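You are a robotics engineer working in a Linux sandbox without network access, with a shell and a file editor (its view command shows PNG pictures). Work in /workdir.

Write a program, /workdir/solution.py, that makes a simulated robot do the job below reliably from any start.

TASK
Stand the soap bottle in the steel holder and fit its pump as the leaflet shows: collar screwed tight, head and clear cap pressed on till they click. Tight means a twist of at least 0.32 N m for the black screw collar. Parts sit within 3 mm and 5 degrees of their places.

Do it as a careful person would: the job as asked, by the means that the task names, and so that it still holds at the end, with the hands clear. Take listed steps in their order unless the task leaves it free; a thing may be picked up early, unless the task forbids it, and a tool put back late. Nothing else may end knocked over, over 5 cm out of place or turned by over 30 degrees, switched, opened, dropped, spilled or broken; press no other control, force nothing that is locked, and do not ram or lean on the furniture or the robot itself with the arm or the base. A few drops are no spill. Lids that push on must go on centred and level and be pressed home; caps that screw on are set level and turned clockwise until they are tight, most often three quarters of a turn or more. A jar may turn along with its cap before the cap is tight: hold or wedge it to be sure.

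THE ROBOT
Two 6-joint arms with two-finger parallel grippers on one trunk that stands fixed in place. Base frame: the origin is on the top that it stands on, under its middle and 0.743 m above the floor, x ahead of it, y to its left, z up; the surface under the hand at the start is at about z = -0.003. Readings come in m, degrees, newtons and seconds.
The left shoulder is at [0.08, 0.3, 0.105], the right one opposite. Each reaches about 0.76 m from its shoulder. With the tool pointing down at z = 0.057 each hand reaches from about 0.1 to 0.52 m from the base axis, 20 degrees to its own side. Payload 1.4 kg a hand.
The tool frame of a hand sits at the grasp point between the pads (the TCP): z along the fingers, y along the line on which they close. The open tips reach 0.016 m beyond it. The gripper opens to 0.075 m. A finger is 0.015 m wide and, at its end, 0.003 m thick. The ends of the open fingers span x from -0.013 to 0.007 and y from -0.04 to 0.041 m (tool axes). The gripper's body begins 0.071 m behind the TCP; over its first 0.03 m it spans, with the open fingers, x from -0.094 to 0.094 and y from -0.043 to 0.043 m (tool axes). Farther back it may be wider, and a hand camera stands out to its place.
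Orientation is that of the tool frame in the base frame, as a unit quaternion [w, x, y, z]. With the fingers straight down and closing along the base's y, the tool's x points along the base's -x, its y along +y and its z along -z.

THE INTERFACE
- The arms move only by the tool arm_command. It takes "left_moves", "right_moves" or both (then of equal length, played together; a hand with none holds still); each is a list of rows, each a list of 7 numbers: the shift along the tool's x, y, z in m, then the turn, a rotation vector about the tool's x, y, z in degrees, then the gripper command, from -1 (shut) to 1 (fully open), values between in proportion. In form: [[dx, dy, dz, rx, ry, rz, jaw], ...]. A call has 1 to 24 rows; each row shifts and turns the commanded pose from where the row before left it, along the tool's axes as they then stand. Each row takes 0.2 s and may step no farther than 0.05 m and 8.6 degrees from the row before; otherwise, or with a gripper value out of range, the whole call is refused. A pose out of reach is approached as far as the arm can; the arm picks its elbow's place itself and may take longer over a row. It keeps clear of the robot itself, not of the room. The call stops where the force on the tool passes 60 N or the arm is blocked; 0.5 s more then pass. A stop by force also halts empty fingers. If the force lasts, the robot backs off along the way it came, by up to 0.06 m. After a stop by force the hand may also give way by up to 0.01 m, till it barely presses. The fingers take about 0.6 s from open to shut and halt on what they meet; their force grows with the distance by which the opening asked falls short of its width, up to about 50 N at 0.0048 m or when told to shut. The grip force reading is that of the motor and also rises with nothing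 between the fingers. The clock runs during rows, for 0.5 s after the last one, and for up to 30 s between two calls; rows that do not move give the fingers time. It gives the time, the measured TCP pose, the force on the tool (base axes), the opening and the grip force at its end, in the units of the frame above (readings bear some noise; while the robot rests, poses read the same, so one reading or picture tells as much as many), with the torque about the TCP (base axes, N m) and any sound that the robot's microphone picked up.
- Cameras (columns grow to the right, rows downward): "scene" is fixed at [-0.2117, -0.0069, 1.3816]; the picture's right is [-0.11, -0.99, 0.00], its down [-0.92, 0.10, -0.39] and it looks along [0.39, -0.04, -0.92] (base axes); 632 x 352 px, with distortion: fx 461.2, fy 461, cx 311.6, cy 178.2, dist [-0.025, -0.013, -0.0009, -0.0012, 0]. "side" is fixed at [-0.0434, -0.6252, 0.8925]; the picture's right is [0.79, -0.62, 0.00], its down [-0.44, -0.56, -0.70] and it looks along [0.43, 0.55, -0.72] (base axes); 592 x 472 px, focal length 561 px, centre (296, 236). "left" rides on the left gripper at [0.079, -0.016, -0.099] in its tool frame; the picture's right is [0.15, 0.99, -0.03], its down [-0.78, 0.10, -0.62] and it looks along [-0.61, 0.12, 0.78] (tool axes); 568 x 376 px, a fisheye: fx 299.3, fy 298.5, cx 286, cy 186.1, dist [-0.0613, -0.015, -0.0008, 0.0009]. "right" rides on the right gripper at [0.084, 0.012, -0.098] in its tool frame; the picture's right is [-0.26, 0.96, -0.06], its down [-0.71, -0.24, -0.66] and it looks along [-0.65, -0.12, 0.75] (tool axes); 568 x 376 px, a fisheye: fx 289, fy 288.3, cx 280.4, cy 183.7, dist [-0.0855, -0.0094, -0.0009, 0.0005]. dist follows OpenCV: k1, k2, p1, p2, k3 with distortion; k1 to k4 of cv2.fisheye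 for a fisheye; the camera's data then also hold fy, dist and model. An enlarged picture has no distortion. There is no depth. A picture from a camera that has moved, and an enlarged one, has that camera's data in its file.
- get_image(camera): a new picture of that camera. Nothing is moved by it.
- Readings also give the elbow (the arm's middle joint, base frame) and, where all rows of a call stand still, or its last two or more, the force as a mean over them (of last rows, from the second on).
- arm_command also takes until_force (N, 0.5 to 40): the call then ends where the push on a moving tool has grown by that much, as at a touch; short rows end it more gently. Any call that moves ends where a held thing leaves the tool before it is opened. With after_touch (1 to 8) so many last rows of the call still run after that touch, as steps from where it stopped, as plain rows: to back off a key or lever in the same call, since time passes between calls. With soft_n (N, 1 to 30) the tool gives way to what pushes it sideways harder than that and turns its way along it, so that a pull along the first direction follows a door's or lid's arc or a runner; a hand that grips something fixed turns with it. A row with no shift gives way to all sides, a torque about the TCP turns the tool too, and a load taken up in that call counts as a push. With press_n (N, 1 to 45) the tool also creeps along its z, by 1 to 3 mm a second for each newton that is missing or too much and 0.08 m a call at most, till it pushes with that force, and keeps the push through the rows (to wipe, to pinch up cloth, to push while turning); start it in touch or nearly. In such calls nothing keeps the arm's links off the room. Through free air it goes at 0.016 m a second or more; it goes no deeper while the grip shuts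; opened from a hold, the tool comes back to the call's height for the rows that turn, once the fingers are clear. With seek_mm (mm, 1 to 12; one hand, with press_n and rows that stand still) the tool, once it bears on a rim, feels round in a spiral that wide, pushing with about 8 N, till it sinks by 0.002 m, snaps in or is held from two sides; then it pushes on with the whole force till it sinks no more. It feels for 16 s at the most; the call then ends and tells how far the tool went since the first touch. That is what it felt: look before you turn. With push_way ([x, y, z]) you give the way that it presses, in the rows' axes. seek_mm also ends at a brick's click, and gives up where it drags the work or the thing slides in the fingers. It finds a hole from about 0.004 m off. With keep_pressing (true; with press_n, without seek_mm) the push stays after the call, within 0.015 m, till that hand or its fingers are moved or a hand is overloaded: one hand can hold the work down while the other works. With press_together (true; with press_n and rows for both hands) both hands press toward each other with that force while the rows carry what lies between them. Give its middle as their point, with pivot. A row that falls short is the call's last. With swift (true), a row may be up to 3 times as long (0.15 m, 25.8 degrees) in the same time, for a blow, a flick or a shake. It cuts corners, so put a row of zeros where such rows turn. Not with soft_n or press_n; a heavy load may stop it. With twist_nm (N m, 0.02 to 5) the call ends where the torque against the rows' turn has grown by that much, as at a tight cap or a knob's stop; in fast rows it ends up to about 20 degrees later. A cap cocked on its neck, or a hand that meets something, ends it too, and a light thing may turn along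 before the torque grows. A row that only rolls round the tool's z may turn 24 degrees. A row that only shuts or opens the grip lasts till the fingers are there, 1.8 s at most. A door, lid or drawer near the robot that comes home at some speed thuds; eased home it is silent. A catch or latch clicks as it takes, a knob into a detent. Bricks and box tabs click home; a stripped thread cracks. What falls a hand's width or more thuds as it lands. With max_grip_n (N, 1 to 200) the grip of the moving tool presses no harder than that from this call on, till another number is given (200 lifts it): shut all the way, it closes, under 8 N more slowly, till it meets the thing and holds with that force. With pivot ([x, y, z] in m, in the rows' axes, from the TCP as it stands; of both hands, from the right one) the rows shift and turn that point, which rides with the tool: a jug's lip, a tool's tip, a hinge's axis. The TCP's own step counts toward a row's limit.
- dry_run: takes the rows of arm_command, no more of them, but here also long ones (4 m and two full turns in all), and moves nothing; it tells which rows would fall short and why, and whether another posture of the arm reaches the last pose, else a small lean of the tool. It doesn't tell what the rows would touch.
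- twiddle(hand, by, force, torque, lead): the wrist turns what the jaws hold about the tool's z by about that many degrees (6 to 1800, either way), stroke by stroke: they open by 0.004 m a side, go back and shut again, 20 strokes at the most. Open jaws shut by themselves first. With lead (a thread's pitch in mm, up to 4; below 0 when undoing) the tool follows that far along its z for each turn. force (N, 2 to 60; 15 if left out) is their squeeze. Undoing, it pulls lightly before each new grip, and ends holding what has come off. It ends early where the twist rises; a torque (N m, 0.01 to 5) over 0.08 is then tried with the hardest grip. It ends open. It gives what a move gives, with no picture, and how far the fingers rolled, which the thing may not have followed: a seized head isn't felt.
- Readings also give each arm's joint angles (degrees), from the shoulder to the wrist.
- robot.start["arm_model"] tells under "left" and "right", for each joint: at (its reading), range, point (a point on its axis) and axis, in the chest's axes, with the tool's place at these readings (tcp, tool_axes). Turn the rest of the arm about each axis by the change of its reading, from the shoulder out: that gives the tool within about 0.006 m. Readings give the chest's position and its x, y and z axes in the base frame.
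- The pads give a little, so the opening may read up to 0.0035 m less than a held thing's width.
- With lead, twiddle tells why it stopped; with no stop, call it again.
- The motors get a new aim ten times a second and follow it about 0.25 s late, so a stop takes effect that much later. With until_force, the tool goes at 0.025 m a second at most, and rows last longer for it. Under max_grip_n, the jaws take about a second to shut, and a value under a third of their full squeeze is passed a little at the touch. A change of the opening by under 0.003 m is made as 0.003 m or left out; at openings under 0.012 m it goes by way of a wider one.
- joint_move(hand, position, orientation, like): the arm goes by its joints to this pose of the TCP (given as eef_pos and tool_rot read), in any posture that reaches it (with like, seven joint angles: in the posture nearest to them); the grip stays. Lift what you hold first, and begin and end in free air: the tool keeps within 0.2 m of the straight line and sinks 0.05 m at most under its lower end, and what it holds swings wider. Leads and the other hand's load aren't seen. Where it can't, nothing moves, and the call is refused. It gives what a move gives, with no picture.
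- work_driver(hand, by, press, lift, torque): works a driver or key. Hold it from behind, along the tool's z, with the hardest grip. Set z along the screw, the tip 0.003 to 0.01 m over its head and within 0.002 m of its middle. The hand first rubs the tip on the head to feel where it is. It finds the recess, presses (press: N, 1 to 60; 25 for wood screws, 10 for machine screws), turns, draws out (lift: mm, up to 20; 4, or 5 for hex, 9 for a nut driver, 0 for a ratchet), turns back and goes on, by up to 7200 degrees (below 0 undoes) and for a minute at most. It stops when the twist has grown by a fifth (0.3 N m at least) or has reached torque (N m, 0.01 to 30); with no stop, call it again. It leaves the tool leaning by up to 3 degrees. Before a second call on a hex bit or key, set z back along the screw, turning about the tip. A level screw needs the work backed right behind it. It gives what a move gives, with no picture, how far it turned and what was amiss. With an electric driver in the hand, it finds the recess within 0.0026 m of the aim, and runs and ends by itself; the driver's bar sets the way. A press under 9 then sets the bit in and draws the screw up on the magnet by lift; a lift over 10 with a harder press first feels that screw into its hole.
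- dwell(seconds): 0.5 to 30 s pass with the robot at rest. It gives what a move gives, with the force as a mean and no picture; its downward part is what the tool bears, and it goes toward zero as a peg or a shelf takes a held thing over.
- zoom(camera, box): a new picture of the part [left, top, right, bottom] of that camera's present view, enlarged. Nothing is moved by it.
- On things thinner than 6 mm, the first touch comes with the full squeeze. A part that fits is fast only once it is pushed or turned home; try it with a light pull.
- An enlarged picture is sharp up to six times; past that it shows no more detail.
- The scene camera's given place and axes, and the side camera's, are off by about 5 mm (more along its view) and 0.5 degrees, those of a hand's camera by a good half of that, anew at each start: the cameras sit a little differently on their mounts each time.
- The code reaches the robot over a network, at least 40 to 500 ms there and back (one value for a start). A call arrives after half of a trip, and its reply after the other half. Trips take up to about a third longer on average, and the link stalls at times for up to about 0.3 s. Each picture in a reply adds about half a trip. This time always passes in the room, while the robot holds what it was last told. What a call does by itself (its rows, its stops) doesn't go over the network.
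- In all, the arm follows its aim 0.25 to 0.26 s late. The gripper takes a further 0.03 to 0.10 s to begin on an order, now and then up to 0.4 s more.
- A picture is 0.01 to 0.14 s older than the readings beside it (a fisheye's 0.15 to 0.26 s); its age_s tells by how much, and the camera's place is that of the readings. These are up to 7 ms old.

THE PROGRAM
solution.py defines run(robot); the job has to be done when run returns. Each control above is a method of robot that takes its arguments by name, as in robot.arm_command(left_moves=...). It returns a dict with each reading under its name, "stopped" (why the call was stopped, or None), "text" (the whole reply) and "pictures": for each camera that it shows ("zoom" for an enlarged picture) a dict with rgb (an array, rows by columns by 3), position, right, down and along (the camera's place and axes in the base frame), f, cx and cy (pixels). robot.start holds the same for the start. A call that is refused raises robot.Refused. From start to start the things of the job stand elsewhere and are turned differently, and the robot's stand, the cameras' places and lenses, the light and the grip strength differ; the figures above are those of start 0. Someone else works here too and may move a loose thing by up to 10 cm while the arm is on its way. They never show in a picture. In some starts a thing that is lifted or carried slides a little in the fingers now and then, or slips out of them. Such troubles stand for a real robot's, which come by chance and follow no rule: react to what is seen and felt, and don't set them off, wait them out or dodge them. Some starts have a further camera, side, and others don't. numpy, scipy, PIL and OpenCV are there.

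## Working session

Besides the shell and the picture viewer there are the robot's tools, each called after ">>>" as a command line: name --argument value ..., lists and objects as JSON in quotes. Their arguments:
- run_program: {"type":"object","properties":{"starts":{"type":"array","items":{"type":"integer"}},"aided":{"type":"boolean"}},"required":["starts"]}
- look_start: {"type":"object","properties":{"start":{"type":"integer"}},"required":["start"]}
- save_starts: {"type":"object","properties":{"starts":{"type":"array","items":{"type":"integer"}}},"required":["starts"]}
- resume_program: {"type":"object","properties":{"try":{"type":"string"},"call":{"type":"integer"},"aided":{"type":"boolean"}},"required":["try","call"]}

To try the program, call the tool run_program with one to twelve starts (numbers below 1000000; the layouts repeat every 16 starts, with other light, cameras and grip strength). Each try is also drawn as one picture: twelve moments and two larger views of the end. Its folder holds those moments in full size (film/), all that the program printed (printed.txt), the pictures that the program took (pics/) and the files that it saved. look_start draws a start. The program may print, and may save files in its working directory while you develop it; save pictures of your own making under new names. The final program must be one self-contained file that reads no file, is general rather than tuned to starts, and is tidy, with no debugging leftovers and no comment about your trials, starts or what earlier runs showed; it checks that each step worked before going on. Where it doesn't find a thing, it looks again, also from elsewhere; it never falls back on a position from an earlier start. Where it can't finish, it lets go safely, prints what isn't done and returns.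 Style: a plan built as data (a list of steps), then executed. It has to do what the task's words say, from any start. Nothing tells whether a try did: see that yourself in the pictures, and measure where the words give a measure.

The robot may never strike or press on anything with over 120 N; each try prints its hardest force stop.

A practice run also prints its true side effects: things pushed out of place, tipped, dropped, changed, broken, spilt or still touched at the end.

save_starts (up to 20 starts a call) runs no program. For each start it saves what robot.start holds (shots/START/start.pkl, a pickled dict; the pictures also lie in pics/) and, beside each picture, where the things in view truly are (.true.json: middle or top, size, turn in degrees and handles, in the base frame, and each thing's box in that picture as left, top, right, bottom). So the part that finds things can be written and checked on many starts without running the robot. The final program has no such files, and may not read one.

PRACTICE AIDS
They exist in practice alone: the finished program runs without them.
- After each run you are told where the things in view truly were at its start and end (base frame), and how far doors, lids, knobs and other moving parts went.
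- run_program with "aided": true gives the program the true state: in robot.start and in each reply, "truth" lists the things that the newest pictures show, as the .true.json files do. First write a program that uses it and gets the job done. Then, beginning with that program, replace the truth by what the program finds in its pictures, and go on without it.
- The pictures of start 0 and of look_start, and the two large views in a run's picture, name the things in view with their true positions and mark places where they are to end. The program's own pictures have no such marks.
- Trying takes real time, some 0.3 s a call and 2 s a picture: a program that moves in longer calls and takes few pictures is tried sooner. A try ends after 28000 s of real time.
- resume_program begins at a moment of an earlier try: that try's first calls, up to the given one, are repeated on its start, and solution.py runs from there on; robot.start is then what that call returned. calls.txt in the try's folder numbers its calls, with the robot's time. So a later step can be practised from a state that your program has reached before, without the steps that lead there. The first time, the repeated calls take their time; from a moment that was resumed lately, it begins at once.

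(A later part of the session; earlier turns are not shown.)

```bash
cd /workdir && cat src/82_inspect.py src/88_fitting.py
```

```text
# ---------------------------------------------------------------- close looks

def lay(views, cameras, part, pose, spread, others=()):
    """Fits a part, and other things that stay about put, to several views at once.

    Gives the Match and the poses of the cameras, of the part and of the others.
    """
    middle = part.middle(pose)
    starts = ([(middle, camera, doubts(1.0 if len(views) > 1 or others else 0.05, 0.2)) for camera in cameras]
              + [(middle, pose, spread)]
              + [(other.middle(), other.pose, [*doubts(0.4, 0.01)[:5], 2 * DEG]) for other in others])

    def poses(values):
        return [about(point, from_steps(steps)) @ start
                for (point, start, _), steps in zip(starts, values.reshape(-1, 6))]

    def arrange(values):
        found = poses(values)
        return found[:len(views)], list(map(Thing.body, (part, *others), found[len(views):]))
    match = fit(views, arrange, np.ravel([start[2] for start in starts]), (14, 12, 10, 8, 6, 5, 4, 3, 2))
    return match, poses(match.values)


def correct(view, things, point):
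    """Sets a view's camera right by known things, if they show well enough: the correction."""
    match = resect(view, list(map(Thing.body, things)), point, 3, 0.4)
    correction = about(point, from_steps(match.values * (match.score > 0.35)))
    view.pose = correction @ view.pose
    return correction


def crossing(views, points):
    """The point nearest to each view's line of sight through its point."""
    across = [np.eye(3) - 0.999 * np.outer(ray, ray)
              for ray in unit(np.array(points) - [place(view.pose) for view in views])]
    return np.linalg.solve(sum(across), sum(map(np.dot, across, points)))


def lid_sign(view, cap, pose):
    """How clearly a view shows the inner rim of the cap's closed end where a pose puts it."""
    frame = cap.body(pose).frame
    eye, signs = apply(inv(frame), place(view.pose)), [0.0]
    for height in np.arange(46, 48.1, 0.5):
        rim = ring(16.35, height, 96) * MM
        rim = rim[rim[:, :2] @ unit(eye[:2]) * np.sign(rim[0, 2] - eye[2]) > 3 * MM]
        pixels, normals = edge_pixels(view.lens, inv(view.pose) @ frame, rim, np.cross(UP, rim))
        outside, inside = sample(view.smooth, [pixels + 2 * normals, pixels - 2 * normals])
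        signs.append(norm(np.median(outside - inside, axis=0)))
    return max(signs)


def best_spin(views, cameras, part, pose):
    """A part's pose, spun about its axis to where the views bear it out best."""
    def support(spun):
        return fit(views, lambda _: (cameras, [part.body(spun)]), [], ()).support
    return max((pose @ turn_z(spin * DEG) for spin in np.arange(0, 360, 2.5)), key=support)


def recognise(views, part, point):
    """How a part rests near a point: the Match, its pose, and whether that is beyond doubt."""
    def fitted(cameras, pose):
        match, (*cameras, pose) = lay(views, cameras, part, pose, doubts(3, 8))
        return match.support, match, cameras, pose

    def both_ways(pose):
        return pose, about(part.middle(pose), turn(math.pi * axis(pose, 0))) @ pose
    poses = [at(point - part.middle(rest), rest) for rest in part.fine_rests + part.rare_rests]
    guesses, found = [], []
    for results in zip(*(sweep(view, part, poses, 0.022, 60, by_colour=0) for view in views)):
        scores, slid = zip(*results)
        middles = list(map(part.middle, slid))
        guesses.append((sum(scores), shift(*crossing(views, middles) - middles[0]) @ slid[0]))
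    for _, pose in best_first(guesses):
        if len(found) < 8 and sum(axis(pose) @ axis(other) > 0.9 for *_, other in found) < 3:
            found.append(fitted([view.pose for view in views], pose))
    *_, cameras, pose = best_first(found)[0]
    found += [fitted(cameras, best_spin(views, cameras, part, way)) for way in both_ways(pose)]
    support, match, _, pose = best_first(found)[0]
    if not part.shape.opaque:
        (more, pose), (less, _) = best_first((sum(lid_sign(view, part, way) for view in views), way)
                                             for way in both_ways(pose))
        return match, pose, more > 1.8 * less + 0.015
    return match, pose, all(support > 20 + rival for rival, *_, other in found if axis(pose) @ axis(other) < 0.9)


def close_view(bench, part, point, earlier):
    """A hand's view of a point from another side than earlier views, set right by the landmarks."""
    def cost(sight):
        apart = [angle_between(sight, point - place(view.pose)) for view in earlier]
        return abs(angle_between(sight, -UP) - 45 * DEG) - min([55 * DEG, *apart])
    marks = [bench.things[name] for name in LANDMARKS if name != part.name]
    for arm in bench.nearest_first(point):
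        bench.park(bench.other(arm))
        if bench.look_from(arm, point, part.shape.radius + np.array([0.19, 0.22, 0.27]), cost):
            correction = correct(bench.view(arm, point, 0.12, marks), marks, point)
            view = bench.view(arm, point, part.shape.radius + 0.022, [part])
            view.pose = correction @ view.pose
            return view
    return None


def inspect(bench, part):
    """Looks at a part from nearby till it is clear how it rests; False if it isn't there."""
    views, point, seen = [], part.middle(), False
    while len(views) < 4 and (view := close_view(bench, part, point, views)):
        views.append(view)
        if len(views) > 1:
            match, pose, sure = recognise(views[-3:], part, point)
            seen = match.scores[-1].max() > 0.3 and match.score > 0.38
            if seen:
                point = part.middle(pose)
                sunk = bench.ground(point)[2] - part.heights(pose)[0]
                part.pose = shift(z=sunk * (0 < sunk < 4 * MM)) @ pose
                if sure:
                    return True
            elif match.scores.max() < 0.38 or len(views) > 2:
                return False
    return seen and match.score > 0.45


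def locate(bench, part):
    """Finds a part where it was last seen, or else wherever a camera shows it now."""
    if part.pose is not None and inspect(bench, part):
        return
    part.pose = None
    for view in outlooks(bench):
        for part.pose in itertools.islice(sightings(bench, view, part), 3):
            if inspect(bench, part):
                return
        part.pose = None
    raise Setback(f"the {part.name} is nowhere to be seen")


def locate_stack(bench):
    """Finds the holder anew, with all that stands in it."""
    holder, things = bench.stack[0], bench.things
    whole = Thing(holder.name, joined([thing.body() for thing in bench.stack]), holder.colour,
                  holder.rough_rests, holder.fine_rests)
    whole.pose, whole.size = holder.pose, holder.size
    bench.things = {thing.name: thing for thing in (*things.values(), whole) if thing not in bench.stack}
    try:
        locate(bench, whole)
    finally:
        bench.things = things
    turned = turn_z(wrap(heading(axis(inv(holder.pose) @ whole.pose, 0)), 90 * DEG))
    moved = shift(*(whole.middle() - whole.middle(holder.pose))[:2]) @ about(place(holder.pose), turned)
    for thing in bench.stack:
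        thing.pose = moved @ thing.pose


def measure(bench, arms, part, tilt, stack=()):
    """Measures a part that is in or under the first of the hands, with the stack if it is over it."""
    arm, subjects = arms[0], [part, *stack]
    if arm.load is part:
        part.pose = arm.tool @ arm.hold
    point = (part.middle() + stack[-1].top) / 2 if stack else part.middle()
    radius = norm(part.middle() - point) + min(part.shape.radius, 0.05) + 0.016
    views = [bench.view(viewer, point, radius, subjects) for viewer in arms]
    starts = [([view.pose for view in views], part.pose)]
    if stack:
        for view in views:
            correct(view, stack, point)
        starts.append(([view.pose for view in views],
                       views[0].pose @ inv(arm.mount) @ arm.hold if arm.load is part else part.pose))
    cameras, pose = starts[-1]
    middle = part.middle(pose)
    slid = crossing(views, [middle + slide(view, [part.body(pose)], middle, 0.012) for view in views])
    starts.append((cameras, shift(*slid - middle) @ pose))
    match, poses = max((lay(views, cameras, part, pose, [*doubts(3, tilt)[:5], 4 * DEG], stack)
                        for cameras, pose in starts), key=lambda result: result[0].support)
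    seen = match.scores.max(axis=0)
    if seen[0] < 0.3 or stack and seen[1:].max() < 0.35:
        raise Setback(f"the {part.name if seen[0] < 0.3 else stack[-1].name} isn't seen where it should be")
    for viewer, camera in zip(arms, poses if stack else ()):
        viewer.drift = camera @ inv(viewer.tool @ viewer.mount) @ viewer.drift
    for thing, pose in zip(subjects, poses[len(arms):]):
        thing.pose = pose
    if arm.load is part:
        arm.hold = inv(arm.tool) @ part.pose
# ---------------------------------------------------------------- putting the parts together

TIP = np.array([7, 0, 16]) * MM  # the corner of the fingers that leads when the hand leans
TIGHT = 0.46  # N m by which the twist is made to grow; the collar needs 0.32
PRESS = 48  # N, the hardest push on a part that is to click
HOLD = 28  # N, the push that keeps the holder from turning
THREAD_LEAN = 14 * DEG  # with this lean the wrist stays over the collar while the hand turns


def misfit(bench, part, height):
    """How far a part is beside and above its place at a height, its tilt, and its spin off square."""
    square = seat_pose(bench, part, height, 0)
    off = place(part.pose) - place(square)
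    spin = wrap(heading(axis(inv(square) @ part.pose, 0)), 90 * DEG) * (part.seat.period == 90)
    return norm(off[:2]), off[2], part.tilt, spin


def watch(bench, arm, point, tools):
    """Brings the other hand's camera to bear on a point at which an arm works: the arms that see it."""
    helper = bench.other(arm)
    own = heading(point - place(arm.tool @ arm.mount))

    def cost(sight):
        return (abs(angle_between(sight, -UP) - 65 * DEG)
                + 0.5 * abs(abs(wrap(heading(sight) - own)) - 90 * DEG))
    swept = [body for tool in tools for body in arm.bodies(arm.needed(tool), arm.WIDEST)]
    return [arm, helper] if bench.look_from(helper, point, (0.24, 0.3, 0.37, 0.19), cost, swept) else [arm]


def line_up(bench, arms, part, height, within):
    """Brings a held part onto its base's axis at a height, upright and square."""
    arm = arms[0]
    for _ in range(5):
        beside, above, tilt, spin = misfit(bench, part, height)
        if beside < within and abs(above) < 2.5 * MM and max(tilt, abs(spin)) < 1.5 * DEG:
            return
        goal = at(place(seat_pose(bench, part, height, 0)),
                  turn_z(-spin) @ align(axis(part.pose), UP) @ part.pose) @ inv(arm.hold)
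        if norm(place(goal) - place(arm.tool)) > 3 * MM or max(tilt, abs(spin)) > 3 * DEG:
            arm.line(goal)
        arm.settle(goal, place(arm.hold), 0.5 * within, 6)
        measure(bench, arms, part, 2, bench.stack)
    if misfit(bench, part, height)[0] > 2 * within:
        raise Setback(f"the {part.name} can't be lined up")


def lower(bench, arms, part):
    """Lowers a lined-up part till it rests; where it catches, it is lifted and lined up anew."""
    arm, seat = arms[0], part.seat
    for _ in range(8):
        before = misfit(bench, part, seat.rest)[1]
        arm.line(shift(z=-before) @ arm.tool, 2 * MM, free=False)
        arm.push(place(arm.tool @ arm.hold), 3)
        measure(bench, arms, part, 2, bench.stack)
        beside, above, *_ = misfit(bench, part, seat.rest)
        if above < 2 * MM and beside < 3 * MM:
            return
        if above > before - MM or beside > 2.5 * MM:
            arm.line(shift(z=-misfit(bench, part, seat.stops[-1])[1]) @ arm.tool)
            measure(bench, arms, part, 2, bench.stack)
            line_up(bench, arms, part, seat.stops[-1], MM)
    raise Setback(f"the {part.name} doesn't go in")


def square_up(bench, arms, part):
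    """Twists a gripped part in its seat till it is square with the bottle, which may turn along at first."""
    arm = arms[0]
    for _ in range(4):
        measure(bench, arms, part, 2, bench.stack)
        spin = misfit(bench, part, 0)[3]
        if abs(spin) < 1.8 * DEG:
            break
        arm.line(about(place(part.pose), turn_z(-spin)) @ arm.tool, free=False)


def confirm(bench, arms, part, low, high):
    """Looks whether a part sits straight, between two heights; if so, it is part of the stack."""
    below = [thing for thing in bench.stack if thing is not part]
    measure(bench, arms, part, 3, below)
    beside, above, tilt, spin = misfit(bench, part, low)
    askew = 0 if part.stuck else max(tilt, abs(spin))
    if beside > 2.6 * MM or not -1.5 < above / MM < high - low + 1.5 or askew > 4.7 * DEG:
        raise Setback(f"the {part.name} sits {beside / MM:.1f} mm aside, {above / MM:.1f} mm high "
                      f"and {max(tilt, abs(spin)) / DEG:.0f} degrees off")
    part.pose = at(place(part.pose), align(axis(part.pose), UP) @ part.pose)
    bench.stack = [*below, part]
    bench.park(*bench.arms)


def onlookers(bench, point):
    """Brings both hands' cameras to bear on a point: the arms that see it."""
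    arms = [arm for other in bench.arms for arm in watch(bench, other, point, [])[1:]]
    if not arms:
        raise Setback("no hand can look at the bottle")
    return arms


def bring(bench, arm, part):
    """Carries a part to above its seat, if it can be so that the other hand sees it too: the arms that do."""
    arms, lift = [], (part.seat.stops[0] - part.seat.rest) * MM * bench.scale
    for _, low in itertools.islice(distinct(ways_to_seat(bench, arm, part, arm.hold, 2 * DEG), 99, 25), 4):
        bench.travel(arm, arm.needed(shift(z=lift) @ low))
        arms = watch(bench, arm, bench.stack[-1].top, [low])
        if len(arms) == 2:
            break
    if not arms:
        raise Setback(f"the {part.name} can't be seated as it is held")
    return arms


def set_on(bench, part):
    """Fetches a part, lowers it into its seat under the eyes of both hands, and lets it go there."""
    seat = part.seat
    locate(bench, part)
    if misfit(bench, part, seat.rest)[0] < 6 * MM:  # it is there already, and may sit as it should
        try:
            return confirm(bench, onlookers(bench, part.middle()), part, seat.home, seat.rest)
        except Setback:
            if part.stuck:
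                raise
    arm = fetch(bench, part)
    arms = bring(bench, arm, part)
    measure(bench, arms, part, 4, bench.stack)
    for height in seat.stops:
        line_up(bench, arms, part, height, (3 if height == seat.stops[0] else 1) * MM)
    lower(bench, arms, part)
    if not part.clicked:
        part.stuck = seat.push > 10
        arm.push(place(part.pose), seat.push)
    arm.relax()
    if part.clicked:
        arm.hold = inv(arm.tool) @ shift(z=-misfit(bench, part, seat.home)[1]) @ part.pose
    if part.stuck and seat.period == 90:
        square_up(bench, arms, part)
    let_go(arm, min((seat.stops[0] - seat.rest) * MM, 0.04))
    return confirm(bench, arms, part, seat.home, seat.rest)


def press_on(bench, part):
    """Presses on the top of a part with the fingertips till it clicks."""
    if part.clicked:
        return
    gap = 0.5 * part.width - 5 * MM
    for arm in bench.nearest_first(part.top):
        options = [(0, hand_pose(part.top, arm.bearing(part.top) + swing * DEG, lean * DEG) @ shift(*-TIP))
                   for swing in range(-60, 61, 20) for lean in range(6, 40, 3)]
        _, tool = next(choices(bench, arm, options, 0.025, gap, [part, bench.stack[-2]], push=PRESS), NO_WAY)
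        if tool is not None:
            break
    else:
        raise Setback(f"no hand can reach the top of the {part.name}")
    bench.travel(arm, arm.needed(shift(z=0.025) @ tool))
    arms = watch(bench, arm, part.middle(), [tool])
    arm.grip(gap)
    for height in (8 * MM, 3 * MM):
        measure(bench, arms, part, 2, bench.stack[:-1])
        tool = shift(*part.top + height * UP - apply(tool, TIP)) @ tool
        arm.line(tool)
    arm.settle(tool, TIP)
    arm.line(shift(z=-3 * MM) @ tool, free=False)
    part.clicked = arm.push(part.top, PRESS)
    arm.relax()
    arm.line(shift(z=0.015) @ tool)
    part.pose = shift(z=-misfit(bench, part, part.seat.home)[1]) @ part.pose
    confirm(bench, arms, part, part.seat.home, part.seat.home - (not part.clicked))


def thread_arc(bench, arm, collar, avoid):
    """The longest run of headings, clockwise, through which a hand can turn the collar."""
    obstacles = bench.obstacles(arm, bench.stack) + avoid
    point, opening = collar.on_axis(collar.grip.heights[0]), collar.width + CLEARANCE

    def usable(facing):
        postures = [arm.joints(pads_at(point + up * UP, facing, THREAD_LEAN), 3 * DEG) for up in (-0.01, 0.01)]
        return all(q is not None for q in postures) and bench.room(arm, postures[0], obstacles, opening) > 0.012
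    facings = arm.bearing(point) + np.arange(90, -91, -6) * DEG
    return max((list(run) for good, run in itertools.groupby(facings, usable) if good), key=len, default=[])


def braces(bench, arm):
    """Ways to press the holder down with shut fingers whose edge lies against a corner of the bottle.

    For each: about the twist that it can take, the tool pose, and the pose from which it is approached.
    """
    edges = {-90: [(7, 0, 16), (7, 0, -30)], 90: [(-5, 0, 16), (-48, 0, -30)]}
    for side, skew in itertools.product(range(0, 360, 90), np.array([3, 13, 24, 35, 46]) * DEG):
        frame = bench.stack[1].body().frame @ turn_z(side * DEG + skew)
        corner = apply(turn_z(-skew), [-18.6, 18.6, 0])
        tip = np.array([math.sqrt(45 ** 2 - (corner[1] + 10) ** 2), corner[1] + 4.3, 23.5])
        for (roll, (front, back)), lean in itertools.product(edges.items(), (50, 58, 66)):
            tool = hand_pose(UP, 0, lean * DEG, roll * DEG)
            facing = heading(axis(frame, 0)) - heading(apply(tool, front) - apply(tool, back))
            tool = at(apply(frame, tip * MM), turn_z(facing) @ tool) @ shift(*np.multiply(front, -MM))
            before = shift(*0.02 * UP + 0.015 * axis(frame, 1)) @ tool
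            if arm.joints(before) is not None and any(choices(bench, arm, [(0, tool)], 0.025, 0, bench.stack)):
                q = arm.joints(tool)
                force = min(0.8 * arm.strength(q, apply(tool, TIP * UP)), HOLD) / (1 + 0.3 * arm.distrust(q))
                yield 0.4 * force * (tip[0] - corner[0] + 30) * MM, tool, before


def plan_screwing(bench, collar):
    """The arm that turns, its run of headings, and the other hand's poses on and over the holder."""
    found = []
    for arm, helper in itertools.permutations(bench.arms):
        for twist, tool, before in braces(bench, helper):
            arc = thread_arc(bench, arm, collar, helper.bodies(helper.needed(tool), 0))
            if len(arc) > 7:
                found.append((len(arc) * min(twist, 0.8) ** 4, arm, arc, tool, before))
    for _, arm, arc, tool, before in best_first(found):
        helper = bench.other(arm)
        if bench.route(helper, helper.needed(before), winding=True):
            return arm, arc, tool, before
    raise Setback("the hands can't get at the collar and the holder together")


def stroke(arm, centre, angle, readings):
    """Turns what the hand grips clockwise by up to an angle, ever more gently; True if it is tight.

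    The twist is counted from the usual one among the readings, which is mostly the joints' friction.
    """
    start, turned, strained = arm.tool, 0.0, []
    usual, twist = min(np.median(readings), 0.25), 0.0
    while turned < angle and twist < TIGHT:
        step = np.clip((TIGHT - twist) / 0.055, 2, 9) * DEG
        arm.follow([arm.needed(about(centre, turn_z(-turned - step * share)) @ start) for share in (0.5, 1)],
                   free=False)
        turned, twist = turned + step, arm.torque[2] - usual
        readings.append(arm.torque[2])
        strained += [twist] * int(twist > 0.2)
        if len(strained) > 10:
            if np.median(strained[-5:]) < 0.35:
                raise Setback("the holder turns along with the collar")
            return True
    return twist >= TIGHT


def screw_tight(bench, collar):
    """Turns the collar till two strokes running find it tight; the other hand holds the holder down."""
    for arm in bench.arms:
        arm.grip(0)
    arm, arc, on_holder, over_holder = plan_screwing(bench, collar)
    helper = bench.other(arm)

    def on_collar(facing):
        return pads_at(collar.on_axis(collar.grip.heights[0]), facing, THREAD_LEAN)
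    bench.travel(helper, helper.needed(over_holder))
    point = bench.stack[0].top
    helper.drift = correct(bench.view(helper, point, 0.06, bench.stack), bench.stack, point) @ helper.drift
    helper.line(shift(z=3 * MM) @ on_holder)
    helper.settle(shift(z=3 * MM) @ on_holder, TIP, 1.5 * MM, 4)
    helper.line(shift(z=-3 * MM) @ on_holder, free=False)
    helper.push(apply(helper.tool, TIP * UP), HOLD)
    arm.grip(collar.width + CLEARANCE)
    bench.travel(arm, arm.needed(arm.above(on_collar(np.median(arc)), 0.045)))
    measure(bench, [arm], collar, 1, bench.stack[:-1])
    arm.line(on_collar(np.median(arc)))
    readings, tight = [0.12], 0
    for _ in range(int(2000 * DEG / (arc[0] - arc[-1]))):
        here = np.argmin(np.abs(wrap(np.array(arc) - heading(axis(arm.tool)))))
        arm.follow([arm.needed(on_collar(facing)) for facing in arc[here::-1]])
        measure(bench, [arm], collar, 1, bench.stack[:-1])
        arm.settle(on_collar(arc[0]), PADS, MM, 5)
        arm.grip(0)
        tight = tight + 1 if stroke(arm, collar.middle(), arc[0] - arc[-1] - 6 * DEG, readings) else 0
        arm.relax()
        arm.grip(collar.width + CLEARANCE)
        if tight == 2:
            break
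    arm.rise(0.045)
    helper.relax()
    helper.line(over_holder)
    if tight < 2:
        raise Setback("the collar turns without getting tight")
    confirm(bench, [arm], collar, collar.seat.home, collar.seat.home)
```

```bash
cd /workdir && cat src/85_grasp.py src/95_plan.py
```

```text
# ---------------------------------------------------------------- taking parts and putting them down

PADS = np.array([1, 0, 8]) * MM  # the middle of the pads' ends, in the tool's frame
CLEARANCE = 16 * MM  # how much wider than a part the fingers open
LEANS = np.arange(-30, 52, 3) * DEG
NO_WAY = np.inf, None
SETTLES = 23 * DEG  # a part that is let go no farther than this from a rest falls into it


def pads_at(point, facing, lean):
    return hand_pose(point, facing, lean) @ shift(*-PADS)


def tips_under(tool, level):
    """How far a tool has to be raised for its fingertips to clear a level."""
    return max(level + 2.5 * MM - apply(tool, block((-5, 7), (0,), (16,)) * MM)[:, 2].min(), 0)


def choices(bench, arm, options, lift, opening, but=(), margin=4 * DEG, push=0):
    """The (cost, tool) options that the arm can come down to, easiest first.

    Awkward postures, tight places and lack of strength for a push add to the cost.
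    """
    obstacles, queue = bench.obstacles(arm, but), []
    for number, (cost, tool) in enumerate(options):
        postures = (arm.joints(shift(z=up) @ tool, margin) for up in (lift, lift / 2, 0.01, 0))
        postures = list(itertools.takewhile(lambda q: q is not None, postures))
        if len(postures) == 4 and ((distrust := max(map(arm.distrust, postures))) < 1.4 or bench.leeway):
            cost += abs(angle_between(axis(tool), -UP) - 12 * DEG) + 0.3 * norm(postures[-1][4:]) + 3 * distrust
            if push > 10:
                cost += 8 * max(1 - arm.strength(postures[-1], apply(tool, PADS)) / (1.25 * push), 0)
            heapq.heappush(queue, (cost, number, tool, postures))
    while queue:
        cost, number, tool, postures = heapq.heappop(queue)
        if not postures:
            yield cost, tool
        elif (least := bench.room(arm, postures.pop(), obstacles, opening)) > -bench.leeway:
            room = min(least + 8 * MM, *(bench.room(arm, q, obstacles, opening) for q in postures))
            if room > MM - bench.leeway:
                heapq.heappush(queue, (cost + 150 * max(0.009 - room, 0), number, tool, []))


def grasps(part):
    """Tool poses at which a part can be taken as it rests; the fingers close across its axis."""
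    along = axis(part.pose)
    if abs(along[2]) > 0.7:
        frame = part.pose if along[2] > 0 else part.pose @ turn_x(math.pi)
        sides, leans = part.grip.standing, LEANS[::2]
    else:
        frame, sides, leans = turn_z(heading(along)), part.grip.lying, LEANS
    for height, side, lean in itertools.product(part.grip.heights, sides, leans):
        tool = at(part.on_axis(height), frame) @ pads_at((0, 0, 0), side * DEG, lean)
        yield 0.01 * height, shift(z=tips_under(tool, part.heights()[0])) @ tool


def seat_pose(bench, part, height, spin):
    """The pose of a part on the axis of its base, turned by a spin against the bottle."""
    bottle = bench.stack[:2][-1]
    return at(bench.things[part.seat.base].on_axis(height), turn_z(heading(axis(bottle.pose, 0)) + spin))


def ways_to_seat(bench, arm, part, hold, margin=4 * DEG):
    """Tool poses at which a part, held so, rests in its seat."""
    seat = part.seat
    tools = (seat_pose(bench, part, seat.rest, spin * DEG) @ inv(hold) for spin in range(0, 360, seat.period))
    options = [(0, tool) for tool in tools if angle_between(axis(tool), -UP) < seat.lean * DEG - margin]
    lift = (seat.stops[0] - seat.rest) * MM * bench.scale
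    return choices(bench, arm, options, lift, part.width + CLEARANCE, [part], margin, seat.push)


def free_spots(bench, arm, part):
    """The roomiest level places within easy reach."""
    things = [thing.body() for thing in bench.resting([part]) if thing.name != "board"] + [bench.stand]
    found = []
    for swing, reach in itertools.product(range(-40, 41, 10), np.arange(0.18, 0.37, 0.03)):
        spot = bench.ground(arm.chain.base + reach * axis(turn_z(swing * DEG), 0))
        if all(bench.ground(spot + beside)[2] == spot[2] for beside in ring(part.shape.radius + 0.012, 0, 8)):
            room = min(shape.gaps(apply(inv(frame), [spot + 0.01 * UP]))[0] for shape, frame in things)
            found.append((min(room, 0.12) - 0.15 * norm(spot - part.middle()), spot))
    return [spot for _, spot in best_first(found)[:5]]


def ways_to_rest(bench, arm, part, hold, tilt, spots):
    """Tool poses at which a part, held so, touches the ground and settles with about that tilt.

    One that is left lying is laid across the arm's reach, where the hand can lean the most.
    """
    options = []
    for lean in LEANS:
        off = abs(angle_between(axis(hand_pose(UP, 0, lean) @ hold), UP) - tilt)
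        for spot, swing in itertools.product(spots if off < SETTLES else (), range(-105, 106, 15)):
            tool = hand_pose(spot, arm.bearing(spot) + swing * DEG, lean)
            foot = np.r_[part.middle(tool @ hold)[:2], part.heights(tool @ hold)[0]]
            lengthwise = abs(axis(tool @ hold) @ unit(spot - arm.chain.base))
            fall = tips_under(tool, foot[2])
            cost = 5 * off + 4 * math.sin(tilt) * lengthwise + 0.6 * fall / MM
            options.append((cost, shift(*spot - foot + fall * UP) @ tool))
    return choices(bench, arm, options, 0.04, part.width + CLEARANCE, [part])


def best_grasp(bench, arm, part, tilt):
    """The easiest tool pose on a part from which an arm can seat it or, with a tilt given, rest it so."""
    options = [(cost, tool) for cost, tool in grasps(part) if arm.joints(tool) is not None]
    if tilt is not None:
        spots = free_spots(bench, arm, part)
        options = [(5 * min(abs(angle_between(axis(hand_pose(UP, 0, lean) @ inv(tool) @ part.pose), UP) - tilt)
                            for lean in LEANS[1:-1:2]), tool) for _, tool in options]
    least, best = np.inf, None
    for cost, tool in choices(bench, arm, options, part.grip.lift * MM, part.width + CLEARANCE, [part]):
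        if cost > least or tilt is not None and best is not None:
            break
        hold = inv(tool) @ part.pose
        ways = (ways_to_seat(bench, arm, part, hold) if tilt is None
                else ways_to_rest(bench, arm, part, hold, tilt, spots))
        cost += 2 * next(ways, NO_WAY)[0]
        if cost < least:
            least, best = cost, tool
    return best


def next_tilts(part):
    """What a grasp may serve for, best first: to seat a part (None), to rest it a quarter turn
    nearer to upright, or just to move it."""
    quarters = round(part.tilt / (90 * DEG))
    return [None, *(90 * DEG * np.arange(max(quarters - 1, 0), quarters + 1))]


def plan_grasp(bench, part):
    """An arm, its tool pose on the part, and the tilt with which to rest the part first, if any."""
    for bench.leeway, part.grip, tilt, arm in itertools.product(
            (0, 5 * MM), GRIPS[part.name], next_tilts(part), bench.nearest_first(part.middle())):
        if any(arm.joints(tool) is not None for _, tool in grasps(part)):
            bench.park(bench.other(arm))
            tool = best_grasp(bench, arm, part, tilt)
            if tool is not None:
                return arm, tool, tilt
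    raise Setback(f"no hand can take the {part.name} where it is")


def plan_rest(bench, arm, part, tilt):
    """The tool pose at which to rest a held part with a tilt, if it can be so that the next grasp gets on."""
    ways, tried = ways_to_rest(bench, arm, part, arm.hold, tilt, free_spots(bench, arm, part)), []
    for _, tool in itertools.islice(distinct(ways, 40, 25), 20):
        pose = tool @ arm.hold
        along = math.cos(tilt) * UP + math.sin(tilt) * unit(axis(pose) * [1, 1, 0])
        settled = about(part.middle(pose), align(axis(pose), along)) @ pose
        part.pose = shift(z=part.heights(pose)[0] - part.heights(settled)[0]) @ settled
        if any(best_grasp(bench, arm, part, then) is not None for then in next_tilts(part)[:-1]):
            return tool
        tried.append(tool)
    if not tried:
        raise Setback(f"there is no place to stand the {part.name} up")
    return tried[0]


def pick(bench, arm, part, tool):
    """Comes down on a part, following it by eye, grips it and lifts it."""
    grip, width = part.grip, part.width
    heights = [0.04] * int(part.heights()[1] - tool[2, 3] > 0.02) + [0.02, 0, 0]
    arm.grip(width + CLEARANCE)
    bench.travel(arm, arm.needed(arm.above(tool, heights[0] + 0.025)))
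    for height in heights:
        before = part.pose
        measure(bench, [arm], part, 0.05)
        tool = part.pose @ inv(before) @ tool
        if norm(place(tool) + height * UP - place(arm.tool)) > 4 * MM:
            arm.line(shift(z=height) @ tool)
    arm.settle(tool, PADS, MM, 5)
    arm.grip(0, grip.force)
    if not 0.78 * width < arm.opening < width + 6 * MM:
        raise Setback(f"the fingers did not close on the {part.name}")
    arm.load, arm.hold, arm.source = part, inv(arm.tool) @ part.pose, part.pose
    arm.rise(grip.lift * MM)
    measure(bench, [arm], part, 4)


def let_go(arm, lift):
    part, arm.load = arm.load, None
    arm.relax()
    part.pose = arm.tool @ arm.hold
    arm.grip(max(arm.opening, part.width) + CLEARANCE)
    arm.rise(lift)


def put_down(bench, arm, tool, lift):
    bench.travel(arm, arm.needed(shift(z=lift) @ tool))
    arm.line(shift(z=-3 * MM) @ tool, 4 * MM, free=False)
    let_go(arm, 0.04)


def fetch(bench, part):
    """Takes a located part so that it can be seated, standing it up first if need be: the arm."""
    for _ in range(5):
        arm, tool, tilt = plan_grasp(bench, part)
        pick(bench, arm, part, tool)
        if tilt is None:
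            return arm
        put_down(bench, arm, plan_rest(bench, arm, part, tilt), 0.04)
        locate(bench, part)
    raise Setback(f"the {part.name} won't stand up")


def put_back(bench, arm):
    """Puts a hand's load where it was taken from, or else on any free spot."""
    part = arm.load
    lift, spots = part.grip.lift * MM, free_spots(bench, arm, part)
    ways = [choices(bench, arm, [(0, arm.source @ inv(arm.hold))], lift, part.width, [part], DEG)]
    ways += [ways_to_rest(bench, arm, part, arm.hold, tilt * DEG, spots) for tilt in (0, 90, 180)]
    for height, options in zip((lift, 0.04, 0.04, 0.04), ways):
        for _, tool in options:
            return put_down(bench, arm, tool, height)
    raise Setback(f"there is no place to put the {part.name} down")


def sort_out_load(bench, arm):
    """Relaxes an arm and opens its hand, unless that holds a part which would fall."""
    with contextlib.suppress(Setback):
        arm.relax()
    if part := arm.load:
        part.pose = arm.tool @ arm.hold
        beside, above, *_ = misfit(bench, part, part.seat.rest)
        if not arm.gripping:
            arm.load, part.pose = None, seat_pose(bench, part, part.seat.rest, 0) if beside < 0.02 else None
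        elif part.stuck or max(beside, above) < 3 * MM and part.seat.push < 10:
            arm.load = None
    if arm.gripping and not arm.load:
        arm.grip(arm.opening + CLEARANCE)


def stand_down(bench):
    """After a setback: frees both hands, puts down what they hold and parks them."""
    for arm in bench.arms:
        if arm.away:
            arm.mishaps.append(arm.q)
        sort_out_load(bench, arm)
    for arm in sorted(bench.arms, key=lambda arm: -arm.tool[2, 3]):
        with contextlib.suppress(Setback):
            for _ in range(6):
                if bench.room(arm, arm.q, bench.obstacles(arm), laden=True) < 0.012:
                    arm.rise(0.025)
    for arm in bench.arms:
        if arm.load:
            bench.park(bench.other(arm))
            put_back(bench, arm)
    bench.park(*bench.arms)
# ---------------------------------------------------------------- the plan

def raise_hands(bench):
    """Lifts both hands straight up, clear of whatever stands beside them."""
    for arm, height in itertools.product(bench.arms, (0.15, 0.21)):
        if arm.tool[2, 3] < height - 0.01:
            arm.rise(height - arm.tool[2, 3])


Step = namedtuple("Step", "aim action parts")
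PLAN = [
    Step("raise the hands", raise_hands, []),
    Step("find the things on the table", survey, []),
    Step("measure the arms by their cameras", calibrate, []),
    Step("find the clear cap", locate, ["cap"]),
    Step("find the head", locate, ["head"]),
    Step("find the collar", locate, ["collar"]),
    Step("stand the bottle in the holder", set_on, ["bottle"]),
    Step("put the pump into the bottle", set_on, ["pump"]),
    Step("set the collar on the neck", set_on, ["collar"]),
    Step("screw the collar tight", screw_tight, ["collar"]),
    Step("see how the holder stands now", locate_stack, []),
    Step("set the head on the pump", set_on, ["head"]),
    Step("press the head till it clicks", press_on, ["head"]),
    Step("set the clear cap on the collar", set_on, ["cap"]),
    Step("press the clear cap till it clicks", press_on, ["cap"]),
]
TRIES = 8


def carry_out(bench, step):
    """Tries a step till it has worked; after each setback the hands are freed. False if it never does."""
    troubles = Setback, bench.robot.Refused, np.linalg.LinAlgError, cv2.error
    for arm in bench.arms:
        arm.mishaps.clear()
    for attempt in range(TRIES):
        try:
            if attempt:
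                stand_down(bench)
                if step.parts:
                    locate_stack(bench)
            step.action(bench, *(bench.things[name] for name in step.parts))
            return True
        except troubles as trouble:
            print(f"Setback in the step '{step.aim}': {trouble}.")
    with contextlib.suppress(*troubles):
        stand_down(bench)
    return False


def run(robot):
    bench = Bench(robot)
    for number, step in enumerate(PLAN):
        if not carry_out(bench, step):
            print("Not done: " + "; ".join(step.aim for step in PLAN[number:]) + ".")
            return
    print("The bottle stands in its holder with pump, collar, head and cap fitted.")
```

```bash
cd /workdir && cat src/50_fit.py && sed -n 1,250p src/40_shape.py
```

```text
# ---------------------------------------------------------------- laying shapes over pictures

# score: the share of edge points that are borne out; scores: the same by view and body;
# support: the number of such points beyond what chance would give
Match = namedtuple("Match", "values score scores support")


def visible_edges(body, eye, bodies, screens=()):
    """The edge points of a body, and their tangents, that neither bodies nor screens hide."""
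    points, tangents = body.shape.outline(apply(inv(body.frame), eye))
    covers = [(other, -0.15 * MM) for other in bodies] + list(screens)
    for other, margin in covers:
        back = inv(other.frame)
        shown = ~other.shape.hides(apply(back @ body.frame, points), apply(back, eye), margin)
        points, tangents = points[shown], tangents[shown]
    return points, tangents


def edge_pixels(lens, frame, points, tangents):
    """Pixels and picture normals of edge points; the frame leads into the camera's."""
    pixels = lens_pixels(lens, apply(frame, points))
    along = unit(lens_pixels(lens, apply(frame, points + 1e-5 * tangents)) - pixels)
    return pixels, along[:, ::-1] * [1, -1]


def fit(views, arrange, spread, reaches=(8, 5, 3, 2), start=None):
    """Finds the values for which bodies' edges lie best on those of the pictures.

    arrange(values) gives the views' camera poses and the bodies. The values are expected to
    lie within `spread` of zero. Each round looks for edges within its reach, in pixels.
    """
    spread = np.asarray(spread, float)
    values = np.zeros(len(spread)) if start is None else np.array(start, float)
    for number, reach in enumerate((*reaches, None)):
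        cameras, bodies = arrange(values)
        if number % 3 == 0:
            edges = {(v, b): visible_edges(body, place(cameras[v]), bodies, view.screens(cameras[v]))
                     for v, view in enumerate(views) for b, body in enumerate(bodies)}
        varied = [arrange(values + 1e-3 * step) for step in np.diag(spread)] if reach else []
        rows, tally = [], np.zeros((len(views), len(bodies), 2))
        for (v, b), (points, tangents) in edges.items():
            view, frame = views[v], inv(cameras[v]) @ bodies[b].frame
            pixels, normals = edge_pixels(view.lens, frame, points, tangents)
            shown = view.holds(pixels)
            if shown.sum() < 4:
                continue
            points, pixels, normals = points[shown], pixels[shown], normals[shown]
            offsets, clear = view.nearest_edges(pixels, normals, reach or 3)
            seen = apply(frame, points)
            blur = math.hypot(1.1, 0.2 * MM * view.lens["f"] / np.median(norm(seen, axis=1)))
            tally[v, b] = np.sum(clear * np.exp(-(offsets / blur) ** 2)), len(points)
            if reach:
                moved = lens_pixels(view.lens, seen[:, None] + 1e-6 * np.eye(3)) - pixels[:, None]
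                slopes = np.einsum("nij,nj->ni", moved, normals) / 1e-6
                changes = np.array([(inv(c[v]) @ o[b].frame - frame)[:3].ravel() for c, o in varied])
                levers = slopes[:, :, None] * np.c_[points, np.ones(len(points))][:, None]
                rows.append(np.c_[levers.reshape(-1, 12) @ changes.T / 1e-3, offsets,
                                  clear / (4 * blur ** 2 + reach ** 2)])
        if rows:
            table = np.vstack(rows)
            slopes, offsets, trust = table[:, :-2], table[:, -2], table[:, -1]
            step = np.zeros(len(spread))
            for _ in range(5):
                weights = trust / (1 + ((slopes @ step - offsets) / (0.35 * reach)) ** 2)
                step = np.linalg.solve(slopes.T * weights @ slopes + np.eye(len(spread)),
                                       slopes.T @ (weights * offsets) - values / spread)
            values = values + step * spread
    met, count = tally[..., 0], tally[..., 1]
    return Match(values, met.sum() / (count.sum() + 10), met / (count + 10), np.sum(met - 0.3 * count))


def edge_scores(view, bodies, span, shrink, screened=True):
    """How well bodies' edges meet a picture's, for each shift within a span of shrunk pixels."""
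    maps, window = view.edge_maps(shrink), (2 * span + 1, 2 * span + 1)
    screens = view.screens(view.pose) if screened else []
    found = [edge_pixels(view.lens, inv(view.pose) @ body.frame,
                         *visible_edges(body, place(view.pose), bodies, screens)) for body in bodies]
    pixels, normals = (np.vstack(part) for part in zip(*found))
    directions = np.round(np.arctan2(normals[:, 1], normals[:, 0]) / math.pi * len(maps)) % len(maps)
    cells = np.c_[directions, (pixels + 0.5) / shrink][view.holds(pixels)].astype(int)
    cells = set(map(tuple, cells.tolist()))
    return sum((cv2.getRectSubPix(maps[direction], window, cell) for direction, *cell in cells),
               np.zeros(window, np.float32)) / 255 / (len(cells) + 10)


def outline_scores(view, body, colour, span, shrink):
    """The same for its outline: along what share of it the inside is nearer to the colour."""
    hull = cv2.convexHull(np.float32(view.pixels(apply(body.frame, body.shape.points)) / shrink))[:, 0]
    low = hull.min(axis=0)
    size = np.minimum(hull.max(axis=0) - low, 200).astype(int) + 2
    stencil = cv2.fillConvexPoly(np.zeros(size[::-1], np.float32), np.int32((hull - low) * 16), 1, 8, 4)
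    window = cv2.warpAffine(view.patches(colour, shrink), np.c_[np.eye(2), span + 0.5 - low],
                            size + 2 * span)
    return cv2.matchTemplate(window, stencil, cv2.TM_CCORR) / cv2.arcLength(hull, True)


def summit(scores, shrink):
    """The best of such scores and its shift in pixels, small shifts being favoured a little."""
    away = np.linspace(-1, 1, len(scores)) ** 2
    _, best, _, where = cv2.minMaxLoc(scores * (1 - 0.04 * (away + away[:, None])))
    return best, (np.array(where) - len(scores) // 2) * shrink


def slide(view, bodies, point, reach):
    """The shift across the line of sight, within a reach, that best lays bodies near a point on a picture."""
    scale = view.magnification(point)
    shrink = max(2, round(reach * scale / 30))
    _, moved = summit(edge_scores(view, bodies, int(reach * scale / shrink) + 1, shrink), shrink)
    return view.pose[:3, :2] @ moved / scale
# ---------------------------------------------------------------- shapes (measures in mm)

Body = namedtuple("Body", "shape frame")  # the frame is a pose that may also scale
POST = np.array([-34.0, 43.5, 108.7])  # the top of the post on its board
LEAFLET_FACE = turn_x(54.3 * DEG)


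def ring(radius, height, count=32):
    angles = (np.arange(count) + 0.5) * 2 * math.pi / count
    return np.c_[radius * np.cos(angles), radius * np.sin(angles), np.full(count, height)]


def oblong(half_x, half_y, height):
    return np.array([[1, 1, 1], [-1, 1, 1], [-1, -1, 1], [1, -1, 1]]) * [half_x, half_y, height]


def block(xs, ys, zs):
    return np.array(list(itertools.product(xs, ys, zs)), float)


class Shape:
    """Convex solids that hide and collide, and the edges that show in a picture."""

    def __init__(self, opaque=True, berth=0.0):
        """The berth is the extra room that the shape wants round it when it moves."""
        self.opaque, self.berth = opaque, berth * MM
        self.points, self.tangents = np.zeros((0, 3)), np.zeros((0, 3))
        self.walls, self.solids, self.corners = [], [], []

    def solid(self, *corners):
        corners = np.vstack(corners) * MM
        self.corners.append(corners)
        self.solids.append(np.unique(ConvexHull(corners).equations.round(7), axis=0))
        return self

    def edge(self, points, tangents):
        self.points = np.vstack([self.points, points * MM])
        self.tangents = np.vstack([self.tangents, unit(tangents + 0 * points)])
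        return self

    def line(self, start, end, count):
        way = np.subtract(end, start)
        return self.edge(start + np.outer((np.arange(count) + 0.5) / count, way), way)

    def loop(self, corners, count):
        for start, end in zip(corners, np.roll(corners, 1, axis=0)):
            self.line(start, end, count)
        return self

    def circle(self, radius, height):
        points = ring(radius, height, 48 if radius > 6 else 24)
        return self.edge(points, np.cross(UP, points))

    def lathe(self, *profile):
        """A convex turned body through (radius, height) pairs."""
        for point in profile:
            self.circle(*point)
        self.walls += [np.array(pair) * MM for pair in zip(profile, profile[1:])
                       if abs(pair[1][1] - pair[0][1]) > 3]
        return self.solid(*[ring(*point) for point in profile])

    def outline(self, eye):
        """Points and tangents of all edges, with the outlines of round walls as an eye sees them."""
        points, tangents = [self.points], [self.tangents]
        distance = math.hypot(*eye[:2])
        for wall, side in itertools.product(self.walls, (1, -1)):
            if distance > 1.2 * wall[0, 0]:
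                angle = heading(eye) + side * math.acos(wall[0, 0] / distance)
                start, end = wall[:, [0, 0, 1]] * [math.cos(angle), math.sin(angle), 1]
                count = 14 if norm(end - start) > 12 * MM else 6
                points.append(start + np.outer((np.arange(count) + 0.5) / count, end - start))
                tangents.append(np.tile(unit(end - start), (count, 1)))
        return np.vstack(points), np.vstack(tangents)

    def hides(self, points, eye, margin):
        """Which points lie behind a solid that is grown by the margin; a clear one hides only its own back."""
        hidden = np.zeros(len(points), bool)
        for planes in self.solids:
            here = points @ planes[:, :3].T + planes[:, 3] - margin
            there = planes[:, :3] @ eye + planes[:, 3] - margin
            cut = here / (here - there + 1e-15)
            enters = np.where(here > 0, np.where(there > 0, 2, cut), 0).max(axis=1)
            leaves = np.where((here <= 0) & (there > 0), cut, 1).min(axis=1)
            hidden |= (enters < leaves) & (self.opaque or np.abs(here.max(axis=1)) < 0.4 * MM)
        return hidden

    def middle(self):
        corners = np.vstack(self.corners)
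        return (corners.min(axis=0) + corners.max(axis=0)) / 2

    def radius(self):
        return norm(np.vstack(self.corners) - self.middle, axis=1).max()

    def skin(self):
        """Points spread over the surface, corners first."""
        shares = np.array([(a, b, 12 - a - b) for a in range(13) for b in range(13 - a)]) / 12
        points = np.vstack(self.corners + [(shares @ corners[ConvexHull(corners).simplices])
                                           .reshape(-1, 3) for corners in self.corners])
        kept, spacing = [], 7 * MM + 1.2 * self.berth
        while len(points):
            kept.append(points[0])
            points = points[norm(points - points[0], axis=1) > spacing]
        return np.array(kept)

    def gaps(self, points):
        """About how far each point lies outside the solids."""
        return np.min([(points @ planes[:, :3].T + planes[:, 3]).max(axis=1)
                       for planes in self.solids], axis=0)


def joined(bodies):
    """One shape for bodies that stand on the axis of the first."""
    whole = Shape()
    for shape, frame in bodies:
        pose = inv(bodies[0].frame) @ frame
        whole.edge(apply(pose, shape.points) / MM, shape.tangents @ pose[:3, :3].T)
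        whole.walls += [wall + [0, pose[2, 3]] for wall in shape.walls]
        for corners in shape.corners:
            whole.solid(apply(pose, corners) / MM)
    return whole


def holder_shape():
    shape = Shape().lathe((53, 4.5), (53, 30.5), (51.5, 32)).solid(ring(50, 0), ring(50, 5))
    return shape.loop(oblong(24.8, 24.8, 32), 14)


def bottle_shape():
    shape = Shape().solid(*[oblong(*sides, z) for z in (1, 85) for sides in ((22, 18.6), (18.6, 22))],
                          oblong(20, 18, 87), oblong(18, 20, 87))
    for side in range(4):
        def face(*points, side=side):
            return apply(turn_z(side * 90 * DEG), points)
        for y in (18.6, -18.6):
            shape.line(*face((22, y, 5), (22, y, 82)), 12)
        for x, z in ((22, 85), (20, 87), (22, 1.5)):
            shape.line(*face((x, -17, z), (x, 17, z)), 8)
        shape.loop(face((22.1, -16, 29.8), (22.1, 16, 29.8), (22.1, 16, 78.2), (22.1, -16, 78.2)), 10)
    return shape.lathe((14.3, 87), (14.3, 106)).circle(11.5, 106)


def pump_shape():
    shape = Shape().lathe((2.2, -96), (2.2, -34)).lathe((3.6, -34), (11, -27), (11, 0))
    shape.lathe((14.5, 0), (14.5, 2.4)).lathe((8.65, 3.7), (8.65, 23.8), (7.45, 25))
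    return shape.lathe((3.85, 26), (3.85, 39.5), (2.85, 40.5))


def collar_shape():
    shape = Shape().lathe((18.7, 0.3), (18.7, 17), (17.5, 18.4)).circle(16, 0.3)
    return shape.lathe((15.95, 19.3), (15.95, 25.05), (15, 26)).circle(9.4, 26)


def head_shape():
    shape = Shape().lathe((8.87, 0), (10.05, 1.15), (10.05, 19.85), (8.87, 21)).circle(5.35, 0)
    shape.solid(block((0, 14.35), (-3.8, 3.8), (14.3, 19.35)))
    nozzle, mouth = (oblong(*sides)[:, [2, 0, 1]] + [0, 0, 16.83]
                     for sides in ((3.8, 2.5, 14.35), (2.35, 1.4, 14.75)))
    for corner in nozzle:
        shape.line(corner - [0.5, 0, 0], corner - [4.3, 0, 0], 4)
    return shape.loop(nozzle, 4).loop(mouth, 5)


def cap_shape():
    shape = Shape(opaque=False).lathe((18.75, 0.2), (18.75, 49.7)).circle(16.35, 47.1)
    shape.walls.append(np.array([[16.35, 1], [16.35, 47]]) * MM)
    return shape


def board_shape():
    shape = Shape().solid(oblong(72.25, 86.75, 0), oblong(72.25, 86.75, 7.6))
    return shape.loop(oblong(72.25, 86.75, 7.6), 30).loop(oblong(72.25, 86.75, 0), 15)


def rack_shape():
    """The board with the post in which the pump waits."""
    top, foot = (oblong(21, 21, z) + [*POST[:2], 0] for z in (POST[2], 7.6))
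    shape = board_shape().solid(top, foot).loop(top, 20)
    for corners in zip(top, foot):
        shape.line(*corners, 20)
    return shape


def leaflet_shape():
    """The leaflet on its wedge, at its largest; the edges are those near its left front corner."""
    side = np.array([[0, 0, 0], [0, 210, 292]])
    shape = Shape().solid(side, side + [460, 0, 0], [[0, 210, 0], [460, 210, 0]])
    shape.line(side[0], [170, 0, 0], 40).line(side[0], 130 * unit(side[1]), 40)
    return shape.loop(apply(LEAFLET_FACE, oblong(50.25, 63.25, 0.4) + [59.75, 69.5, 0]), 12)


def finger_shape():
    """One finger in the tool's frame, its pad at y = 0."""
    tip, waist = block((-5, 7), (0, 2.8), (16,)), block((-28, 7), (0.8, 7.6), (-12,))
    shape = Shape(berth=1).solid(tip, waist).solid(waist, block((-75, 7), (3, 25), (-55, -70)))
    return shape.solid(block((-110, -70), (3, 22), (-52, -70)))


def finger_edges():
    """The edges of an open finger that its hand's camera sees against the background."""
    shape = Shape().line((7, 3.14, 13), (7, 7.02, -9), 12).line((7, 9.98, -18), (7.1, 23.2, -50), 20)
    shape.line((4, 0.1, 15.1), (-3, 0.1, 15.1), 8).line((-6.6, -0.2, 12), (-31.3, 0.9, -15), 20)
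    return shape.line((6.1, 0.3, 16), (6.1, 1.9, 16), 4)


def both_fingers(shape, tool, opening):
    return [Body(shape, tool @ np.diag([1, side, 1, 1]) @ shift(y=opening / 2)) for side in (1, -1)]


def hand_shape(mount):
    """The gripper's body, its motor and its camera, in the tool's frame."""
    camera = apply(mount, block((-13, 13), (-13, 13), (-36, -4)) * MM) / MM
    shape = Shape(berth=5).solid(block((-98, 7), (-47, 47), (-70, -98)))
    shape.solid(ring(30, -90, 10) - [44, 0, 0], ring(30, -200, 10) - [44, 0, 0])
    return shape.solid(camera, block((-15,), (-7, 7), (-106, -128)))


def link_shapes():
    """Upper arm, forearm and wrist, each in the frame of the joint before it."""
    def hub(x, z, radius, half):
        return np.vstack([ring(radius, y, 8)[:, [0, 2, 1]] + [x, 0, z] for y in (-half, half)])
    upper = Shape(berth=10).solid(hub(0, 0, 36, 48)).solid(hub(0, 0, 30, 30), hub(0, 264, 30, 30))
    fore = Shape(berth=10).solid(hub(0, 0, 36, 48), hub(40, 60, 32, 34))
    wrist = Shape(berth=10).solid(hub(0, 0, 34, 38), ring(32, 100, 8) + [68, 0, 0],
                                  ring(32, 30, 8) + [68, 0, 0])
    return upper, fore.solid(hub(40, 60, 28, 26), hub(245, 60, 30, 30)), wrist


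def stand_shape(bases):
    """The robot's fixed parts: the mast in the middle and the arms' feet."""
    shape = Shape().solid(ring(56, -10, 12), ring(56, 60, 12))
    shape.solid(ring(42, 60, 8), ring(42, 130, 8)).solid(ring(24, 130, 8), ring(24, 600, 8) - [100, 0, 0])
    shape.solid(block((-185, -90), (-58, 58), (690, 790)))
    for base in bases:
        foot = np.r_[base[:2], 0] / MM
        shape.solid(oblong(42, 108, -10) + foot, oblong(42, 108, 24) + foot)
        shape.solid(ring(42, 24, 10) + foot, ring(42, 80, 10) + foot)
    return shape


def fence_shape(bases):
    """Where the arms don't go: walls stand behind the table and left of it, and the robot guards its feet."""
    shape = Shape().solid(block((690, 900), (-900, 900), (0, 900)))
    for base in bases:
        foot = np.r_[base[:2], 0] / MM
        shape.solid(ring(64, 24, 8) + foot, ring(64, 135, 8) + foot)
        shape.solid(oblong(46, 116, -10) + foot, oblong(46, 116, 36) + foot, oblong(30, 112, 58) + foot)
    return shape.solid(block((-900, 900), (540, 900), (0, 900)))
```

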